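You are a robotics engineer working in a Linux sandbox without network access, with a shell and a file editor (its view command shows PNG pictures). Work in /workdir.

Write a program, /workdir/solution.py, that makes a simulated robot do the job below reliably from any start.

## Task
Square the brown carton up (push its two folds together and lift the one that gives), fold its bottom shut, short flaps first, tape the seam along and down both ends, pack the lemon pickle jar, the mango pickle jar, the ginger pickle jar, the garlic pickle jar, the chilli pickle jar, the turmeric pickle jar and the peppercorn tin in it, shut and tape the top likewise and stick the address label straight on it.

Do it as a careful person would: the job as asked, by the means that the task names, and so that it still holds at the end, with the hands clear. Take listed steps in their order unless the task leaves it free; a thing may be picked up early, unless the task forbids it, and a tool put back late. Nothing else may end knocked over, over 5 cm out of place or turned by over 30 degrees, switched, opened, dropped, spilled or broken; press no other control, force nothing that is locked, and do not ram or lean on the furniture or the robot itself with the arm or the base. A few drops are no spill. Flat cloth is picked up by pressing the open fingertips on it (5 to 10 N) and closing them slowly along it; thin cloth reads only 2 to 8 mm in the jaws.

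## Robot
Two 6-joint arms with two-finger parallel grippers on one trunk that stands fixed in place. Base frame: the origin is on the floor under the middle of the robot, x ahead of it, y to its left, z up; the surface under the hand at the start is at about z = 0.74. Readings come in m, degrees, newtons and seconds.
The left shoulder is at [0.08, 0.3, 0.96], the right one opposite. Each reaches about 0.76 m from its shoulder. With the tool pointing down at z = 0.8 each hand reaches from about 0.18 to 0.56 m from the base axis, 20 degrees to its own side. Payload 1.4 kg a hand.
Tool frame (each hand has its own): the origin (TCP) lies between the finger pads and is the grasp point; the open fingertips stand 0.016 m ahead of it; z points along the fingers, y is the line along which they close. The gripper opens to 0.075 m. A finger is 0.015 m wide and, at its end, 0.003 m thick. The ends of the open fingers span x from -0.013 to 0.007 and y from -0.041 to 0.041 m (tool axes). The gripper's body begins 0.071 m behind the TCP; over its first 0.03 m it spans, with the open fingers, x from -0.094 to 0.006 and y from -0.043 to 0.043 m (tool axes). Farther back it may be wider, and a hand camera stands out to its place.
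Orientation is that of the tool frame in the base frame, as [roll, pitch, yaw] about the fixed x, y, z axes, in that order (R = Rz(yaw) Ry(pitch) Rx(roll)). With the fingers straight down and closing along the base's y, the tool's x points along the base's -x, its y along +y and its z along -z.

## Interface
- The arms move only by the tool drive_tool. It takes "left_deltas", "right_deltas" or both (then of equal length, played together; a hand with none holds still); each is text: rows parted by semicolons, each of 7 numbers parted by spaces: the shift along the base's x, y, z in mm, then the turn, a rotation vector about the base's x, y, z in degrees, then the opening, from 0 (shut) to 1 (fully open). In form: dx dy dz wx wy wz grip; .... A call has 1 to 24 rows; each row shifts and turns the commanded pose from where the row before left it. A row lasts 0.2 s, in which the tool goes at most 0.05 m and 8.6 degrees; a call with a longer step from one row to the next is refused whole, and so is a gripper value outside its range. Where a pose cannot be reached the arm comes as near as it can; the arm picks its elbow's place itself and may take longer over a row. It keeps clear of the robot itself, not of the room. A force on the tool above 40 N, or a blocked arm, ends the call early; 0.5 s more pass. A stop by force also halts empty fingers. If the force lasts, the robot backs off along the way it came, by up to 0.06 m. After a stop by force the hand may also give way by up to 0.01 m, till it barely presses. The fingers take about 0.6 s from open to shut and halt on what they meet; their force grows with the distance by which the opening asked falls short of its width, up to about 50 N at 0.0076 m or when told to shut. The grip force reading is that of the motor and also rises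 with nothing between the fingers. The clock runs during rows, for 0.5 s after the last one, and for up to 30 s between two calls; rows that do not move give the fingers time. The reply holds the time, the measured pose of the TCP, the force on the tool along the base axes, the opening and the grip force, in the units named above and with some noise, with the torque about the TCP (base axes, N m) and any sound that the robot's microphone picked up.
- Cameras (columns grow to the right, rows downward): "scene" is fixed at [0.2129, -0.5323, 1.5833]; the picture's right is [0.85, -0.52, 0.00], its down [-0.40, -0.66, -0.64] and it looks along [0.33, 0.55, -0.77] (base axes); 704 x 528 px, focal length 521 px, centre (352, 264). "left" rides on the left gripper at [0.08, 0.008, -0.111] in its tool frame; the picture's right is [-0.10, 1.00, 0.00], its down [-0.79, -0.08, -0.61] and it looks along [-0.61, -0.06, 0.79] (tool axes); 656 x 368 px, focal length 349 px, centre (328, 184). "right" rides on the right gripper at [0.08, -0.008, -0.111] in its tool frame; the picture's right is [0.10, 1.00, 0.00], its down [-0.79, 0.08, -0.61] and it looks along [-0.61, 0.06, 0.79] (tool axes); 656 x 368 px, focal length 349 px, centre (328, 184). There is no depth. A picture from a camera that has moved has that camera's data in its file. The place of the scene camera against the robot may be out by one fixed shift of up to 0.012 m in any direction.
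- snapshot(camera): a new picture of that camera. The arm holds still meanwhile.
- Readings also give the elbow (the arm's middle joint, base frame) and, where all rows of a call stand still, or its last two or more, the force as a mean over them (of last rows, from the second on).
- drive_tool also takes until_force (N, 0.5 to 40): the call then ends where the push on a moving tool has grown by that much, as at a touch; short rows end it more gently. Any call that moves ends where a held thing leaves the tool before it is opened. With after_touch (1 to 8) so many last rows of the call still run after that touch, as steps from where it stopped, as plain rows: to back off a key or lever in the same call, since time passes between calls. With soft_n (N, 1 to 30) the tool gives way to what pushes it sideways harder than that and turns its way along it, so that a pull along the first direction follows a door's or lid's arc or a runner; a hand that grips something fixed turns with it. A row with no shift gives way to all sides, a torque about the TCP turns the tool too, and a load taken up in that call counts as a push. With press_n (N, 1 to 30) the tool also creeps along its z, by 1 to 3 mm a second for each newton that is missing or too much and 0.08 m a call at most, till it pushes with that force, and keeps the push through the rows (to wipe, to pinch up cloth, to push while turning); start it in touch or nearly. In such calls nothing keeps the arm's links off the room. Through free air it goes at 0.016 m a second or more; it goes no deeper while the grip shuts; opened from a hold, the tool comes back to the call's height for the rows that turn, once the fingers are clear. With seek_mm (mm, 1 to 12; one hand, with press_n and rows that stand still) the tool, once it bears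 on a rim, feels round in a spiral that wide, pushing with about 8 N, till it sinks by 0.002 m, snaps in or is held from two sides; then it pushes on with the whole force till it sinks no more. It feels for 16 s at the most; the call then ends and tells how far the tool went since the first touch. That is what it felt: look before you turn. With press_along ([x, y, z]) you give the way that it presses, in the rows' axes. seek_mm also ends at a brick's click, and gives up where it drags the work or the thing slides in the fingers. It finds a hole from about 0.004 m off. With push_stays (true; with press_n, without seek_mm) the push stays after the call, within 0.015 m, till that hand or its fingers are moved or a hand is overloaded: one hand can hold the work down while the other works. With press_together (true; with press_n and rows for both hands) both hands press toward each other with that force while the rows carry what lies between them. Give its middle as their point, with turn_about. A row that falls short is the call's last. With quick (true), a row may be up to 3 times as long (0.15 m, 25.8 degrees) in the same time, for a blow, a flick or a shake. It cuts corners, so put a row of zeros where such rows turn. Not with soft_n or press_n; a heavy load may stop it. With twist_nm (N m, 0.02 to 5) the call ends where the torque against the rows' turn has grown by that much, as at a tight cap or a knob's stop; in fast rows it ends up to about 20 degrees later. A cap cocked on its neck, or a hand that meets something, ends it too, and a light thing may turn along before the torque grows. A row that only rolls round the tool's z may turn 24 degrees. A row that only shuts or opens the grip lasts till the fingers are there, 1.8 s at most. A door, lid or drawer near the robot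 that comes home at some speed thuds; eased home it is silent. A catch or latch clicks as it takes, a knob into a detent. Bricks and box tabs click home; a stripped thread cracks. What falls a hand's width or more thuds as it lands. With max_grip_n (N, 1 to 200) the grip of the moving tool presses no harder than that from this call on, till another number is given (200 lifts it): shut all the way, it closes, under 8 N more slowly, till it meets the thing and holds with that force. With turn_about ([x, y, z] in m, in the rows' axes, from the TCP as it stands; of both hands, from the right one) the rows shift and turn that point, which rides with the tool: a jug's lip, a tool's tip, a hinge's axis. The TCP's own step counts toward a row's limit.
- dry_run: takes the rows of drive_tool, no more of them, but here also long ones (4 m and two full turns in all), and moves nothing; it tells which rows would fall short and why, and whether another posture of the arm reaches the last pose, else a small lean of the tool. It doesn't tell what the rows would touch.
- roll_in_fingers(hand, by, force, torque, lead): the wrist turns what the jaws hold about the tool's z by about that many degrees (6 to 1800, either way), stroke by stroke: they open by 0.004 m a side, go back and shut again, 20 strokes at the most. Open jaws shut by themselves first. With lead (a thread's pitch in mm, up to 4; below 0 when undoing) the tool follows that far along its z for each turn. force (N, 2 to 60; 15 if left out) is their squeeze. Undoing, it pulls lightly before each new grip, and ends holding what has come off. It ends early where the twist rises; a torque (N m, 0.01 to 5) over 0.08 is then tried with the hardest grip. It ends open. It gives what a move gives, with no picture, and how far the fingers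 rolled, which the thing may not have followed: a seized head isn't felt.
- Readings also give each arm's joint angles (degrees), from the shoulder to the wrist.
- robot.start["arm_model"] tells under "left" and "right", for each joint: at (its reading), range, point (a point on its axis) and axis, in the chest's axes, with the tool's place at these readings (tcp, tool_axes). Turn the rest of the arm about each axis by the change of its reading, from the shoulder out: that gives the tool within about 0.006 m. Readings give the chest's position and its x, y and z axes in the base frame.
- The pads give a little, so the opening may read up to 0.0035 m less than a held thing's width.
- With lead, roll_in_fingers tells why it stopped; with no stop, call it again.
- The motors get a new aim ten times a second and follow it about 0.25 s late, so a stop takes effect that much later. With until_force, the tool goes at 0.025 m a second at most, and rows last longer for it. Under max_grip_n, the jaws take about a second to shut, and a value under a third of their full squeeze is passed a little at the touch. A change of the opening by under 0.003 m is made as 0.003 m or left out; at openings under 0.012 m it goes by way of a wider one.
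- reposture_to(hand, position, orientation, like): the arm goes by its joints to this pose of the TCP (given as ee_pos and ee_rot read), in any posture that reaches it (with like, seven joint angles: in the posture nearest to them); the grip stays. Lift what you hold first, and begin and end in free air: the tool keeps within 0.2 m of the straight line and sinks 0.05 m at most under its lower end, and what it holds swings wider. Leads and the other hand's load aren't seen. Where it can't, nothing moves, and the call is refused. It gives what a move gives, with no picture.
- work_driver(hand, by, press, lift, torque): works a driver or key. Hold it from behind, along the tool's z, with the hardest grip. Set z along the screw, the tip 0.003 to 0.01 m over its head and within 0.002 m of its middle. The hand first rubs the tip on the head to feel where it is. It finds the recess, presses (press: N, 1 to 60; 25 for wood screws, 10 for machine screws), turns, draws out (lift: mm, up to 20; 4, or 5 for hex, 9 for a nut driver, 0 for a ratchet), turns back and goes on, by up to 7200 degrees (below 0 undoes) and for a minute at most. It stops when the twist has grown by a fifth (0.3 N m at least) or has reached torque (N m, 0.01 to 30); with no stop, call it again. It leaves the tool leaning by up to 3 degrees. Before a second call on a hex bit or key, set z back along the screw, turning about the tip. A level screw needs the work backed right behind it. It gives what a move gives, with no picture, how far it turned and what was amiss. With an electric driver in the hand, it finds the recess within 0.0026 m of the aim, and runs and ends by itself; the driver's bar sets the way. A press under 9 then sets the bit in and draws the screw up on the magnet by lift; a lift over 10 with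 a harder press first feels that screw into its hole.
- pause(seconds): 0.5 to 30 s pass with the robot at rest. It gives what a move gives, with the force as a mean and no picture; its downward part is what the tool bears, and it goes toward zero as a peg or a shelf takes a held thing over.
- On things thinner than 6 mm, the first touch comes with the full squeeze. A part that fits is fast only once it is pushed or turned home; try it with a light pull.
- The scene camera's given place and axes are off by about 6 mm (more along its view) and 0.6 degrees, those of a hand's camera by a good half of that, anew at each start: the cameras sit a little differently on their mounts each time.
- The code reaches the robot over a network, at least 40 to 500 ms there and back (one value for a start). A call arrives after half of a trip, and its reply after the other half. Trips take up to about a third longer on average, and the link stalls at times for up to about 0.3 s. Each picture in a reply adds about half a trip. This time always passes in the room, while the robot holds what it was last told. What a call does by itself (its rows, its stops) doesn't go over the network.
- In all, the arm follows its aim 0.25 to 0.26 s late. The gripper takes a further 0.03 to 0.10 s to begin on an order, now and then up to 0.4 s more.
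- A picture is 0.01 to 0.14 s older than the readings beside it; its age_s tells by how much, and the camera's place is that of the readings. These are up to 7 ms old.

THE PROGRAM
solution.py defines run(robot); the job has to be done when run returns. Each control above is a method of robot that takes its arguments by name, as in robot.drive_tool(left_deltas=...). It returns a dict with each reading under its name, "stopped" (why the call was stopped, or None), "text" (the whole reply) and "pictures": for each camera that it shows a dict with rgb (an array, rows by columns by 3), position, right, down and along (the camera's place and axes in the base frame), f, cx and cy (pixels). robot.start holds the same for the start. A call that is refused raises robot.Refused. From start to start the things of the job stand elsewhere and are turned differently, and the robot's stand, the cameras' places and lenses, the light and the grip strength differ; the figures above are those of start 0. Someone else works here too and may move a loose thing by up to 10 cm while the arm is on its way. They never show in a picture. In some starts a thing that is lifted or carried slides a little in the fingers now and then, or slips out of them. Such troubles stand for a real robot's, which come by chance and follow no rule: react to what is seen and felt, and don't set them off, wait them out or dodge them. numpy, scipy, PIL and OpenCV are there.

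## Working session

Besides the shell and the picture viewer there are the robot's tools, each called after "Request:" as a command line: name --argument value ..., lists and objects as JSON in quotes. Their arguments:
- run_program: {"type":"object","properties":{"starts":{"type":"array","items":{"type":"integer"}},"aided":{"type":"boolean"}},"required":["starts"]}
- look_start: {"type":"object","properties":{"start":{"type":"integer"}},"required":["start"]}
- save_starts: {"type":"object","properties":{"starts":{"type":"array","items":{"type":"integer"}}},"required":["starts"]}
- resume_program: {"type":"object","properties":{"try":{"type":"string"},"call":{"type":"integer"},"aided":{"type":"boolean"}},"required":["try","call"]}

Start 0 reads:
clock: 0.0
left_ee_pos: [0.3348, 0.2995, 0.9834]
left_ee_rot: [-179.6, 0.4, 180.0]
left_wrist_force: [-0.9, 0.4, 0.2]
left_moment: [-0.02, 0.0, 0.01]
left_width: 0.0749
left_gripper_force: 0.0
left_joint angles: [-0.1, 9.8, 0.0, 93.1, 76.7, 89.6, -0.1]
left_elbow: [0.1249, 0.2999, 1.2201]
right_ee_pos: [0.2692, -0.0378, 0.9844]
right_ee_rot: [179.5, -0.1, -179.8]
right_wrist_force: [0.0, -0.3, -0.2]
right_moment: [0.02, 0.02, -0.02]
right_width: 0.0749
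right_gripper_force: 0.0
right_joint angles: [45.8, 20.4, 0.0, 79.6, 79.8, 89.6, 45.6]
right_elbow: [0.138, -0.22, 1.2081]
chest position: [-0.0001, -0.0001, 0.96]
chest axes: [[1.0, -0.0004, 0.0], [0.0004, 1.0, 0.0], [0.0, 0.0, 1.0]]
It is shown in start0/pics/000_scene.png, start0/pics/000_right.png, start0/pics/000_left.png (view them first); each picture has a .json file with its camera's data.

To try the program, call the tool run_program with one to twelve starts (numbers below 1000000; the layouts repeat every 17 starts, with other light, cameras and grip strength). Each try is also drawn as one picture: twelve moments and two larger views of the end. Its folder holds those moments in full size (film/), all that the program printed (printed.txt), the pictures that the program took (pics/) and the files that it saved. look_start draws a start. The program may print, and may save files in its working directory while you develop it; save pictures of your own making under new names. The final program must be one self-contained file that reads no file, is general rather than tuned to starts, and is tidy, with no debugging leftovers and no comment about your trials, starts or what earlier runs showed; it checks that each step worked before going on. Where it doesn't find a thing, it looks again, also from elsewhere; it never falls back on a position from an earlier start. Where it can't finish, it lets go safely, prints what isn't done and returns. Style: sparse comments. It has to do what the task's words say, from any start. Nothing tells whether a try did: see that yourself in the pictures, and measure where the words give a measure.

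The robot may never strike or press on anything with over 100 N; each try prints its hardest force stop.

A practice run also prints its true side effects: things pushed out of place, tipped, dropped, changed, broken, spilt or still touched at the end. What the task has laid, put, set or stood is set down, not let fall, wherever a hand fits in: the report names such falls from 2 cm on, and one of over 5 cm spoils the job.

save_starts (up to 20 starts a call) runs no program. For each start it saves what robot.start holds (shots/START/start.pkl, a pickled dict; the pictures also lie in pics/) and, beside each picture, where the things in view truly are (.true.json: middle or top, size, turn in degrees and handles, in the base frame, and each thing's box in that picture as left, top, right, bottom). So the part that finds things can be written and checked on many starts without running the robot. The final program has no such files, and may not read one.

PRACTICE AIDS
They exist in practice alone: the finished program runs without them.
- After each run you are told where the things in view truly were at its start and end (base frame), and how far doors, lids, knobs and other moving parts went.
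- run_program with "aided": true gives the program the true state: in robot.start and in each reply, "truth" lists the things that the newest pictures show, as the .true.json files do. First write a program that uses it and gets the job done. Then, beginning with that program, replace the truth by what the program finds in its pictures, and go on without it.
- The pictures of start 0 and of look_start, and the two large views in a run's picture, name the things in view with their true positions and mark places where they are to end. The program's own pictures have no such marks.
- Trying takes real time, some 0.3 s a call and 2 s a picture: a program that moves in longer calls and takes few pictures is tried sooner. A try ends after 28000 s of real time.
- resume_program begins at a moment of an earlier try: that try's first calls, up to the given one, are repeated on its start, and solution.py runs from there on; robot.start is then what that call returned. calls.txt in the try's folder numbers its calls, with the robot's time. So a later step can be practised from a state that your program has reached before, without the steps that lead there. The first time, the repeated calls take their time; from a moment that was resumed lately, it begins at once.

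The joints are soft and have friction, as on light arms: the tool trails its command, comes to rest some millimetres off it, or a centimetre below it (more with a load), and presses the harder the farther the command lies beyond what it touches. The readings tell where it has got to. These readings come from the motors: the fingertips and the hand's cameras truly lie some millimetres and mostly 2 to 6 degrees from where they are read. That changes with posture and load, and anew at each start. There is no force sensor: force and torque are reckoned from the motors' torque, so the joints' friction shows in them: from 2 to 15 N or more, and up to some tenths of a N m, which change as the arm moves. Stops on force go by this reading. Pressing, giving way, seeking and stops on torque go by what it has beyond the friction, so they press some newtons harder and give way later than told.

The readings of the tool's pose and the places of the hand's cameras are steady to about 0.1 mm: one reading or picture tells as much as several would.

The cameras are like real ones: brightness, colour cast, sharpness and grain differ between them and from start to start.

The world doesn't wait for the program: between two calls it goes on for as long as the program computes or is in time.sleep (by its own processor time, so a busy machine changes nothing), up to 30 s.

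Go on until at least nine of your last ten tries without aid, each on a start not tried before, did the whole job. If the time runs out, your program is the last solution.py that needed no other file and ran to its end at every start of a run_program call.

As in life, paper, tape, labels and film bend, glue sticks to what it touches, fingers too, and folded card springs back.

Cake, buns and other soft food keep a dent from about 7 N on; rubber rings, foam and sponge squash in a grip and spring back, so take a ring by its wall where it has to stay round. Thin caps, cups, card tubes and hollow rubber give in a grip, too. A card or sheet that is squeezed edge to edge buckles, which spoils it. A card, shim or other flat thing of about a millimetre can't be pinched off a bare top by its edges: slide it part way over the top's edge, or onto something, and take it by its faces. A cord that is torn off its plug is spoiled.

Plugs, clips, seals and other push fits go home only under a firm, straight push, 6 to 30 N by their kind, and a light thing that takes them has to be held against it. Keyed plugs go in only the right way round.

```bash
cd /workdir; ls -laR . | head -50; cat start0/pics/*.json; nproc; free -g; python3 -c "import sys; print(sys.version)"; pip list 2>/dev/null
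```

```text
.:
total 16
drwxr-xr-x  4 agent agent 4096 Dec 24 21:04 .
drwxr-xr-x 22 root  root  4096 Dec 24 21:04 ..
drwxr-xr-x  2 agent agent 4096 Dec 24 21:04 pics
drwxr-xr-x  3 agent agent 4096 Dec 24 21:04 start0

./pics:
total 8
drwxr-xr-x 2 agent agent 4096 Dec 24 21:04 .
drwxr-xr-x 4 agent agent 4096 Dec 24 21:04 ..

./start0:
total 12
drwxr-xr-x 3 agent agent 4096 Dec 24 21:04 .
drwxr-xr-x 4 agent agent 4096 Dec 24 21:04 ..
drwxr-xr-x 2 agent agent 4096 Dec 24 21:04 pics

./start0/pics:
total 1220
drwxr-xr-x 2 agent agent   4096 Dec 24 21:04 .
drwxr-xr-x 3 agent agent   4096 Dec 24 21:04 ..
-rw-r--r-- 1 agent agent    200 Jan  1  1970 000_left.json
-rw-r--r-- 1 agent agent 327232 Jan  1  1970 000_left.png
-rw-r--r-- 1 agent agent    198 Jan  1  1970 000_right.json
-rw-r--r-- 1 agent agent 349810 Jan  1  1970 000_right.png
-rw-r--r-- 1 agent agent    199 Jan  1  1970 000_scene.json
-rw-r--r-- 1 agent agent 547661 Jan  1  1970 000_scene.png
{"position": [0.2534, 0.3079, 1.0931], "right": [0.0991, 0.9951, -0.0067], "down": [0.7839, -0.0739, 0.6164], "along": [0.6129, -0.0663, -0.7874], "f": 348.7, "cx": 328.0, "cy": 184.0, "age_s": 0.023}{"position": [0.1891, -0.0475, 1.0946], "right": [-0.0993, 0.995, 0.0092], "down": [0.7889, 0.0731, 0.6101], "along": [0.6064, 0.0678, -0.7923], "f": 348.7, "cx": 328.0, "cy": 184.0, "age_s": 0.036}{"position": [0.2129, -0.5323, 1.5833], "right": [0.8549, -0.5188, 0.0], "down": [-0.3983, -0.6564, -0.6408], "along": [0.3324, 0.5478, -0.7677], "f": 521.1, "cx": 352.0, "cy": 264.0, "age_s": 0.094}2
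               total        used        free      shared  buff/cache   available
Mem:               3           0           3           0           0           3
Swap:              0           0           0
3.13.15 (main, Aug  5 2026, 12:25:43) [GCC 15.3.0]
```

View /workdir/start0/pics/000_scene.png

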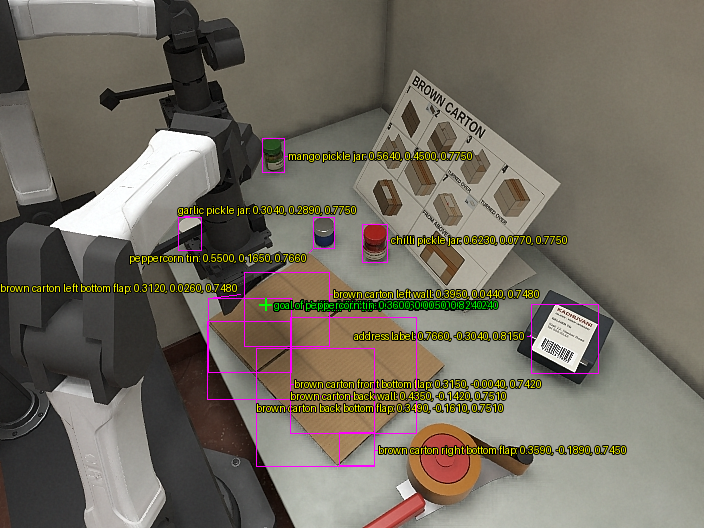

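View /workdir/start0/pics/000_left.png

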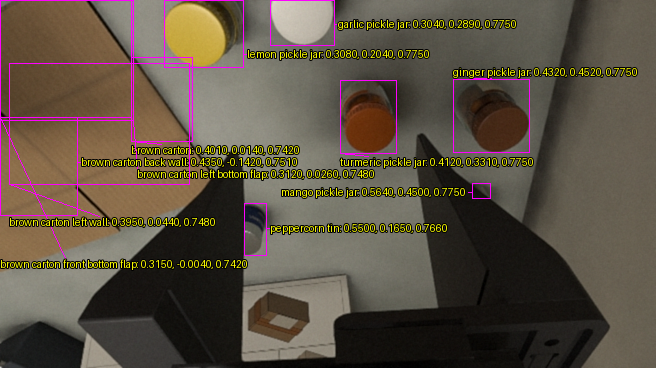

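View /workdir/start0/pics/000_right.png

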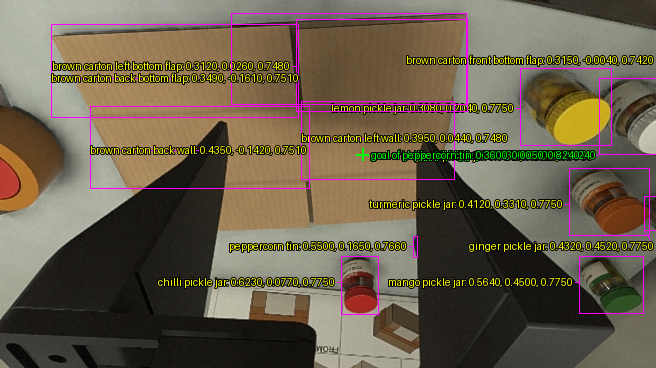

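Request:
save_starts --starts '[0,1,2,3,4,5,6,7,8,9,10,11,12,13,14,15,16]'

```text
shots/0: start.pkl, pics/000_scene.true.json, pics/000_right.true.json, pics/000_left.true.json
shots/1: start.pkl, pics/000_scene.true.json, pics/000_right.true.json, pics/000_left.true.json
shots/2: start.pkl, pics/000_scene.true.json, pics/000_right.true.json, pics/000_left.true.json
shots/3: start.pkl, pics/000_scene.true.json, pics/000_right.true.json, pics/000_left.true.json
shots/4: start.pkl, pics/000_scene.true.json, pics/000_right.true.json, pics/000_left.true.json
shots/5: start.pkl, pics/000_scene.true.json, pics/000_right.true.json, pics/000_left.true.json
shots/6: start.pkl, pics/000_scene.true.json, pics/000_right.true.json, pics/000_left.true.json
shots/7: start.pkl, pics/000_scene.true.json, pics/000_right.true.json, pics/000_left.true.json
shots/8: start.pkl, pics/000_scene.true.json, pics/000_right.true.json, pics/000_left.true.json
shots/9: start.pkl, pics/000_scene.true.json, pics/000_right.true.json, pics/000_left.true.json
shots/10: start.pkl, pics/000_scene.true.json, pics/000_right.true.json, pics/000_left.true.json
shots/11: start.pkl, pics/000_scene.true.json, pics/000_right.true.json, pics/000_left.true.json
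shots/12: start.pkl, pics/000_scene.true.json, pics/000_right.true.json, pics/000_left.true.json
shots/13: start.pkl, pics/000_scene.true.json, pics/000_right.true.json, pics/000_left.true.json
shots/14: start.pkl, pics/000_scene.true.json, pics/000_right.true.json, pics/000_left.true.json
shots/15: start.pkl, pics/000_scene.true.json, pics/000_right.true.json, pics/000_left.true.json
shots/16: start.pkl, pics/000_scene.true.json, pics/000_right.true.json, pics/000_left.true.json
```

```bash
cd /workdir; ls -la shots/0 shots/0/pics; cat shots/0/pics/000_scene.true.json; echo; cat shots/0/pics/000_right.true.json; echo;  cat shots/0/pics/000_left.true.json; python3 -c "
import pickle
s=pickle.load(open('shots/0/start.pkl','rb'))
for k,v in s.items():
    if k=='pictures': print({a:{c:(d if c!='rgb' else d.shape) for c,d in b.items()} for a,b in v.items()})
    else: print(k,v)
"; python3 -m pip list 2>/dev/null; python3 -c "import numpy,scipy,cv2,PIL; print(numpy.__version__,scipy.__version__,cv2.__version__,PIL.__version__)"; python3 -c "import matplotlib"; which gcc g++
```

```text
shots/0:
total 2524
drwxr-xr-x  3 agent agent    4096 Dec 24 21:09 .
drwxr-xr-x 19 agent agent    4096 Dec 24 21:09 ..
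drwxr-xr-x  2 agent agent    4096 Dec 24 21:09 pics
-rw-r--r--  1 agent agent 2568209 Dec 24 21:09 start.pkl

shots/0/pics:
total 1216
drwxr-xr-x 2 agent agent   4096 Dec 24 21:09 .
drwxr-xr-x 3 agent agent   4096 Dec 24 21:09 ..
-rw-r--r-- 1 agent agent    200 Jan  1  1970 000_left.json
-rw-r--r-- 1 agent agent 321476 Jan  1  1970 000_left.png
-rw-r--r-- 1 agent agent   3026 Jan  1  1970 000_left.true.json
-rw-r--r-- 1 agent agent    198 Jan  1  1970 000_right.json
-rw-r--r-- 1 agent agent 343292 Jan  1  1970 000_right.png
-rw-r--r-- 1 agent agent   3071 Jan  1  1970 000_right.true.json
-rw-r--r-- 1 agent agent    199 Jan  1  1970 000_scene.json
-rw-r--r-- 1 agent agent 542645 Jan  1  1970 000_scene.png
-rw-r--r-- 1 agent agent   3049 Jan  1  1970 000_scene.true.json
{"time_s": 0.0, "things": [{"name": "brown carton", "centre": [0.401, 0.014, 0.742], "size": [0.22, 0.096, 0.004], "yaw": -78.0, "tilt": 0, "foot_top_z": [0.74, 0.744]}, {"name": "lemon pickle jar", "centre": [0.308, 0.204, 0.775], "size": [0.05, 0.05, 0.07], "yaw": 126.0, "tilt": 0, "foot_top_z": [0.74, 0.81]}, {"name": "brown carton inside", "top": [0.36, 0.005, 0.824], "size": [0.208, 0.148], "yaw": -78.0}, {"name": "mango pickle jar", "centre": [0.564, 0.45, 0.775], "size": [0.05, 0.05, 0.07], "yaw": 49.0, "tilt": 0, "foot_top_z": [0.74, 0.81], "box": [262, 138, 284, 172]}, {"name": "ginger pickle jar", "centre": [0.432, 0.452, 0.775], "size": [0.05, 0.05, 0.07], "yaw": 179.0, "tilt": 0, "foot_top_z": [0.74, 0.81]}, {"name": "garlic pickle jar", "centre": [0.304, 0.289, 0.775], "size": [0.05, 0.05, 0.07], "yaw": 35.0, "tilt": 0, "foot_top_z": [0.74, 0.81], "box": [178, 217, 201, 250]}, {"name": "chilli pickle jar", "centre": [0.623, 0.077, 0.775], "size": [0.05, 0.05, 0.07], "yaw": -30.0, "tilt": 0, "foot_top_z":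 [0.74, 0.81], "box": [362, 224, 387, 262]}, {"name": "turmeric pickle jar", "centre": [0.412, 0.331, 0.775], "size": [0.05, 0.05, 0.07], "yaw": 7.0, "tilt": 0, "foot_top_z": [0.74, 0.81]}, {"name": "peppercorn tin", "centre": [0.55, 0.165, 0.766], "size": [0.043, 0.043, 0.052], "yaw": -175.0, "tilt": 0, "foot_top_z": [0.74, 0.792], "box": [313, 217, 334, 248]}, {"name": "address label", "centre": [0.766, -0.304, 0.815], "size": [0.076, 0.114, 0.0], "yaw": -66.0, "tilt": 0, "foot_top_z": [0.814, 0.816], "box": [531, 304, 598, 373]}, {"name": "brown carton left bottom flap", "centre": [0.312, 0.026, 0.748], "handles": [[0.286, -0.006, 0.749]], "moves": "turns", "axis": [0.21, -0.98, 0.03], "pivot": [0.352, 0.034, 0.748], "now": 0.0, "shut_open": [90.0, 0.0], "box": [208, 298, 291, 372]}, {"name": "brown carton front bottom flap", "centre": [0.315, -0.004, 0.742], "handles": [[0.275, 0.023, 0.742]], "moves": "turns", "axis": [-0.21, 0.98, 0.0], "pivot": [0.354, 0.004, 0.742], "now": -0.0, "shut_open": [90.0, 0.0], "box": [207, 321, 290, 399]}, {"name": "brown carton back bottom flap", "centre": [0.349, -0.161, 0.751], "handles": [[0.325, -0.202, 0.751]], "moves": "turns", "axis": [0.21, -0.98, 0.0], "pivot": [0.388, -0.152, 0.751], "now": 0.0, "shut_open": [90.0, 0.0], "box": [256, 348, 374, 466]}, {"name": "brown carton left wall", "centre": [0.395, 0.044, 0.748], "moves": "turns", "axis": [-0.98, -0.21, 0.0], "pivot": [0.412, -0.034, 0.749], "now": 2.0, "shut_open": [90.0, 0.0], "box": [244, 272, 329, 346]}, {"name": "brown carton right bottom flap", "centre": [0.359, -0.189, 0.745], "handles": [[0.322, -0.171, 0.744]], "moves": "turns", "axis": [-0.21, 0.98, -0.03], "pivot": [0.399, -0.181, 0.745], "now": -0.0, "shut_open": [90.0, 0.0], "box": [339, 432, 374, 465]}, {"name":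 "brown carton back wall", "centre": [0.435, -0.142, 0.751], "moves": "turns", "axis": [-0.98, -0.21, 0.0], "pivot": [0.459, -0.249, 0.749], "now": 178.0, "shut_open": [90.0, 0.0], "box": [290, 317, 416, 433]}]}
{"time_s": 0.0, "things": [{"name": "brown carton", "centre": [0.401, 0.014, 0.742], "size": [0.22, 0.096, 0.004], "yaw": -78.0, "tilt": 0, "foot_top_z": [0.74, 0.744]}, {"name": "lemon pickle jar", "centre": [0.308, 0.204, 0.775], "size": [0.05, 0.05, 0.07], "yaw": 126.0, "tilt": 0, "foot_top_z": [0.74, 0.81], "box": [520, 68, 611, 145]}, {"name": "brown carton inside", "top": [0.36, 0.005, 0.824], "size": [0.208, 0.148], "yaw": -78.0}, {"name": "mango pickle jar", "centre": [0.564, 0.45, 0.775], "size": [0.05, 0.05, 0.07], "yaw": 49.0, "tilt": 0, "foot_top_z": [0.74, 0.81], "box": [579, 256, 643, 313]}, {"name": "ginger pickle jar", "centre": [0.432, 0.452, 0.775], "size": [0.05, 0.05, 0.07], "yaw": 179.0, "tilt": 0, "foot_top_z": [0.74, 0.81], "box": [644, 196, 656, 230]}, {"name": "garlic pickle jar", "centre": [0.304, 0.289, 0.775], "size": [0.05, 0.05, 0.07], "yaw": 35.0, "tilt": 0, "foot_top_z": [0.74, 0.81], "box": [599, 78, 656, 154]}, {"name": "chilli pickle jar", "centre": [0.623, 0.077, 0.775], "size": [0.05, 0.05, 0.07], "yaw": -30.0, "tilt": 0, "foot_top_z": [0.74, 0.81], "box": [341, 256, 378, 314]}, {"name": "turmeric pickle jar", "centre": [0.412, 0.331, 0.775], "size": [0.05, 0.05, 0.07], "yaw": 7.0, "tilt": 0, "foot_top_z": [0.74, 0.81], "box": [569, 168, 649, 235]}, {"name": "peppercorn tin", "centre": [0.55, 0.165, 0.766], "size": [0.043, 0.043, 0.052], "yaw": -175.0, "tilt": 0, "foot_top_z": [0.74, 0.792], "box": [413, 236, 417, 257]}, {"name": "address label", "centre": [0.766, -0.304, 0.815], "size": [0.076, 0.114, 0.0], "yaw": -66.0, "tilt":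 0, "foot_top_z": [0.814, 0.816]}, {"name": "brown carton left bottom flap", "centre": [0.312, 0.026, 0.748], "handles": [[0.286, -0.006, 0.749]], "moves": "turns", "axis": [0.21, -0.98, 0.03], "pivot": [0.352, 0.034, 0.748], "now": 0.0, "shut_open": [90.0, 0.0], "box": [296, 19, 467, 111]}, {"name": "brown carton front bottom flap", "centre": [0.315, -0.004, 0.742], "handles": [[0.275, 0.023, 0.742]], "moves": "turns", "axis": [-0.21, 0.98, 0.0], "pivot": [0.354, 0.004, 0.742], "now": -0.0, "shut_open": [90.0, 0.0], "box": [231, 13, 466, 104]}, {"name": "brown carton back bottom flap", "centre": [0.349, -0.161, 0.751], "handles": [[0.325, -0.202, 0.751]], "moves": "turns", "axis": [0.21, -0.98, 0.0], "pivot": [0.388, -0.152, 0.751], "now": 0.0, "shut_open": [90.0, 0.0], "box": [51, 24, 298, 117]}, {"name": "brown carton left wall", "centre": [0.395, 0.044, 0.748], "moves": "turns", "axis": [-0.98, -0.21, 0.0], "pivot": [0.412, -0.034, 0.749], "now": 2.0, "shut_open": [90.0, 0.0], "box": [301, 101, 454, 179]}, {"name": "brown carton right bottom flap", "centre": [0.359, -0.189, 0.745], "handles": [[0.322, -0.171, 0.744]], "moves": "turns", "axis": [-0.21, 0.98, -0.03], "pivot": [0.399, -0.181, 0.745], "now": -0.0, "shut_open": [90.0, 0.0]}, {"name": "brown carton back wall", "centre": [0.435, -0.142, 0.751], "moves": "turns", "axis": [-0.98, -0.21, 0.0], "pivot": [0.459, -0.249, 0.749], "now": 178.0, "shut_open": [90.0, 0.0], "box": [90, 106, 309, 188]}]}
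{"time_s": 0.0, "things": [{"name": "brown carton", "centre": [0.401, 0.014, 0.742], "size": [0.22, 0.096, 0.004], "yaw": -78.0, "tilt": 0, "foot_top_z": [0.74, 0.744], "box": [131, 57, 192, 141]}, {"name": "lemon pickle jar", "centre": [0.308, 0.204, 0.775], "size": [0.05, 0.05, 0.07], "yaw": 126.0, "tilt": 0, "foot_top_z": [0.74, 0.81], "box": [164, 0, 243, 67]}, {"name": "brown carton inside", "top": [0.36, 0.005, 0.824], "size": [0.208, 0.148], "yaw": -78.0}, {"name": "mango pickle jar", "centre": [0.564, 0.45, 0.775], "size": [0.05, 0.05, 0.07], "yaw": 49.0, "tilt": 0, "foot_top_z": [0.74, 0.81], "box": [472, 183, 490, 198]}, {"name": "ginger pickle jar", "centre": [0.432, 0.452, 0.775], "size": [0.05, 0.05, 0.07], "yaw": 179.0, "tilt": 0, "foot_top_z": [0.74, 0.81], "box": [453, 79, 529, 152]}, {"name": "garlic pickle jar", "centre": [0.304, 0.289, 0.775], "size": [0.05, 0.05, 0.07], "yaw": 35.0, "tilt": 0, "foot_top_z": [0.74, 0.81], "box": [270, 0, 334, 45]}, {"name": "chilli pickle jar", "centre": [0.623, 0.077, 0.775], "size": [0.05, 0.05, 0.07], "yaw": -30.0, "tilt": 0, "foot_top_z": [0.74, 0.81]}, {"name": "turmeric pickle jar", "centre": [0.412, 0.331, 0.775], "size": [0.05, 0.05, 0.07], "yaw": 7.0, "tilt": 0, "foot_top_z": [0.74, 0.81], "box": [340, 80, 396, 153]}, {"name": "peppercorn tin", "centre": [0.55, 0.165, 0.766], "size": [0.043, 0.043, 0.052], "yaw": -175.0, "tilt": 0, "foot_top_z": [0.74, 0.792], "box": [244, 203, 266, 255]}, {"name": "address label", "centre": [0.766, -0.304, 0.815], "size": [0.076, 0.114, 0.0], "yaw": -66.0, "tilt": 0, "foot_top_z": [0.814, 0.816]}, {"name": "brown carton left bottom flap", "centre": [0.312, 0.026, 0.748], "handles": [[0.286, -0.006, 0.749]], "moves": "turns", "axis": [0.21, -0.98, 0.03], "pivot": [0.352, 0.034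, 0.748], "now": 0.0, "shut_open": [90.0, 0.0], "box": [0, 0, 133, 120]}, {"name": "brown carton front bottom flap", "centre": [0.315, -0.004, 0.742], "handles": [[0.275, 0.023, 0.742]], "moves": "turns", "axis": [-0.21, 0.98, 0.0], "pivot": [0.354, 0.004, 0.742], "now": -0.0, "shut_open": [90.0, 0.0], "box": [0, 0, 131, 117]}, {"name": "brown carton back bottom flap", "centre": [0.349, -0.161, 0.751], "handles": [[0.325, -0.202, 0.751]], "moves": "turns", "axis": [0.21, -0.98, 0.0], "pivot": [0.388, -0.152, 0.751], "now": 0.0, "shut_open": [90.0, 0.0]}, {"name": "brown carton left wall", "centre": [0.395, 0.044, 0.748], "moves": "turns", "axis": [-0.98, -0.21, 0.0], "pivot": [0.412, -0.034, 0.749], "now": 2.0, "shut_open": [90.0, 0.0], "box": [9, 63, 189, 184]}, {"name": "brown carton right bottom flap", "centre": [0.359, -0.189, 0.745], "handles": [[0.322, -0.171, 0.744]], "moves": "turns", "axis": [-0.21, 0.98, -0.03], "pivot": [0.399, -0.181, 0.745], "now": -0.0, "shut_open": [90.0, 0.0]}, {"name": "brown carton back wall", "centre": [0.435, -0.142, 0.751], "moves": "turns", "axis": [-0.98, -0.21, 0.0], "pivot": [0.459, -0.249, 0.749], "now": 178.0, "shut_open": [90.0, 0.0], "box": [0, 117, 77, 215]}]}stopped None
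text clock: 0.0
left_ee_pos: [0.3348, 0.2995, 0.9834]
left_ee_rot: [-179.6, 0.4, 180.0]
left_wrist_force: [-0.9, 0.4, 0.2]
left_moment: [-0.02, 0.0, 0.01]
left_width: 0.0749
left_gripper_force: 0.0
left_joint angles: [-0.1, 9.8, 0.0, 93.1, 76.7, 89.6, -0.1]
left_elbow: [0.1249, 0.2999, 1.2201]
right_ee_pos: [0.2692, -0.0378, 0.9844]
right_ee_rot: [179.5, -0.1, -179.8]
right_wrist_force: [0.0, -0.3, -0.2]
right_moment: [0.02, 0.02, -0.02]
right_width: 0.0749
right_gripper_force: 0.0
right_joint angles: [45.8, 20.4, 0.0, 79.6, 79.8, 89.6, 45.6]
right_elbow: [0.138, -0.22, 1.2081]
chest position: [-0.0001, -0.0001, 0.96]
chest axes: [[1.0, -0.0004, 0.0], [0.0004, 1.0, 0.0], [0.0, 0.0, 1.0]]
clock 0.0
left_ee_pos [0.3348, 0.2995, 0.9834]
left_ee_rot [-179.6, 0.4, 180.0]
left_wrist_force [-0.9, 0.4, 0.2]
left_moment [-0.02, 0.0, 0.01]
left_width 0.0749
left_gripper_force 0.0
left_joint angles [-0.1, 9.8, 0.0, 93.1, 76.7, 89.6, -0.1]
left_elbow [0.1249, 0.2999, 1.2201]
right_ee_pos [0.2692, -0.0378, 0.9844]
right_ee_rot [179.5, -0.1, -179.8]
right_wrist_force [0.0, -0.3, -0.2]
right_moment [0.02, 0.02, -0.02]
right_width 0.0749
right_gripper_force 0.0
right_joint angles [45.8, 20.4, 0.0, 79.6, 79.8, 89.6, 45.6]
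right_elbow [0.138, -0.22, 1.2081]
chest position [-0.0001, -0.0001, 0.96]
chest axes [[1.0, -0.0004, 0.0], [0.0004, 1.0, 0.0], [0.0, 0.0, 1.0]]
{'scene': {'position': array([ 0.2129, -0.5323,  1.5833]), 'right': array([ 0.8549, -0.5188,  0.    ]), 'down': array([-0.3983, -0.6564, -0.6408]), 'along': array([ 0.3324,  0.5478, -0.7677]), 'f': 521.1, 'cx': 352.0, 'cy': 264.0, 'age_s': 0.094, 'rgb': (528, 704, 3)}, 'right': {'position': array([ 0.1891, -0.0475,  1.0946]), 'right': array([-0.0993,  0.995 ,  0.0092]), 'down': array([0.7889, 0.0731, 0.6101]), 'along': array([ 0.6064,  0.0678, -0.7923]), 'f': 348.7, 'cx': 328.0, 'cy': 184.0, 'age_s': 0.036, 'rgb': (368, 656, 3)}, 'left': {'position': array([0.2534, 0.3079, 1.0931]), 'right': array([ 0.0991,  0.9951, -0.0067]), 'down': array([ 0.7839, -0.0739,  0.6164]), 'along': array([ 0.6129, -0.0663, -0.7874]), 'f': 348.7, 'cx': 328.0, 'cy': 184.0, 'age_s': 0.023, 'rgb': (368, 656, 3)}}
arm_model {'left': {'at': [-0.13, 9.77, 0.0, 93.12, 76.74, 89.6, -0.12], 'range': [[-148.0, 173.0], [-88.0, 118.0], [0.0, 0.0], [2.0, 175.0], [-88.0, 88.0], [2.0, 178.0], [-118.0, 118.0]], 'point': [[0.06, 0.3, -0.0409], [0.08, 0.3, 0.0], [0.08, 0.3, 0.0], [0.1248, 0.3001, 0.2602], [0.377, 0.3007, 0.264], [0.417, 0.3008, 0.1902], [0.3777, 0.3005, 0.1547]], 'axis': [[0.0, 0.0, -1.0], [-0.0023, 1.0, 0.0], [0.0, 0.0, 0.0], [-0.0023, 1.0, 0.0], [-0.0023, 1.0, 0.0], [1.0, 0.0023, 0.0063], [-0.0063, 0.0069, 1.0]], 'slides': [False, False, False, False, False, False, False], 'tcp': [0.3345, 0.2996, 0.0234], 'tool_axes': [[-1.0, -0.0002, -0.0063], [-0.0001, 1.0, -0.0069], [0.0063, -0.0069, -1.0]]}, 'right': {'at': [45.77, 20.35, 0.0, 79.59, 79.76, 89.56, 45.57], 'range': [[-148.0, 173.0], [-88.0, 118.0], [0.0, 0.0], [2.0, 175.0], [-88.0, 88.0], [2.0,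 178.0], [-118.0, 118.0]], 'point': [[0.06, -0.3, -0.0409], [0.0739, -0.2857, 0.0], [0.0739, -0.2857, 0.0], [0.138, -0.2199, 0.2475], [0.3136, -0.0395, 0.2643], [0.3414, -0.011, 0.1905], [0.3138, -0.039, 0.155]], 'axis': [[0.0, 0.0, 1.0], [-0.7165, 0.6976, 0.0], [0.0, 0.0, 0.0], [-0.7165, 0.6976, 0.0], [-0.7165, 0.6976, 0.0], [-0.6976, -0.7165, -0.0052], [-0.0019, 0.0091, -1.0]], 'slides': [False, False, False, False, False, False, False], 'tcp': [0.2695, -0.0379, 0.0241], 'tool_axes': [[-1.0, -0.0035, 0.0019], [-0.0034, 1.0, 0.0091], [-0.0019, 0.0091, -1.0]]}}
2.3.5 1.16.1 4.12.0 12.3.0Traceback (most recent call last):
  File "<string>", line 1, in <module>
    import matplotlib
ModuleNotFoundError: No module named 'matplotlib'
which: no gcc in (/usr/local/sbin:/usr/local/bin:/usr/sbin:/usr/bin:/sbin:/bin)
which: no g++ in (/usr/local/sbin:/usr/local/bin:/usr/sbin:/usr/bin:/sbin:/bin)
```

```bash
cd /workdir; mkdir -p tmp; cat > tmp/mont.py <<'E'
import sys
from PIL import Image
def mont(files,out,cols=2,scale=1.0):
    ims=[Image.open(f).convert('RGB') if isinstance(f,str) else f for f in files]
    w=max(i.width for i in ims);h=max(i.height for i in ims)
    rows=(len(ims)+cols-1)//cols
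    M=Image.new('RGB',(w*cols,h*rows))
    for k,i in enumerate(ims): M.paste(i,((k%cols)*w,(k//cols)*h))
    if scale!=1: M=M.resize((int(M.width*scale),int(M.height*scale)),Image.LANCZOS)
    M.save(out)
if __name__=='__main__':
    mont(sys.argv[4:],sys.argv[1],int(sys.argv[2]),float(sys.argv[3]))
E
python3 tmp/mont.py tmp/a.png 3 0.9 shots/{0,1,2,3,4,5,6,7,8}/pics/000_scene.png; python3 tmp/mont.py tmp/b.png 3 0.9 shots/{9,10,11,12,13,14,15,16}/pics/000_scene.png
python3 -c "
from PIL import Image
i=Image.open('shots/0/pics/000_scene.png')
i.crop((340,60,570,300)).resize((1150,1200),Image.BICUBIC).save('tmp/c.png')
i.crop((340,280,620,528)).resize((1120,992),Image.BICUBIC).save('tmp/d.png')
"
```

```text
(no output)
```

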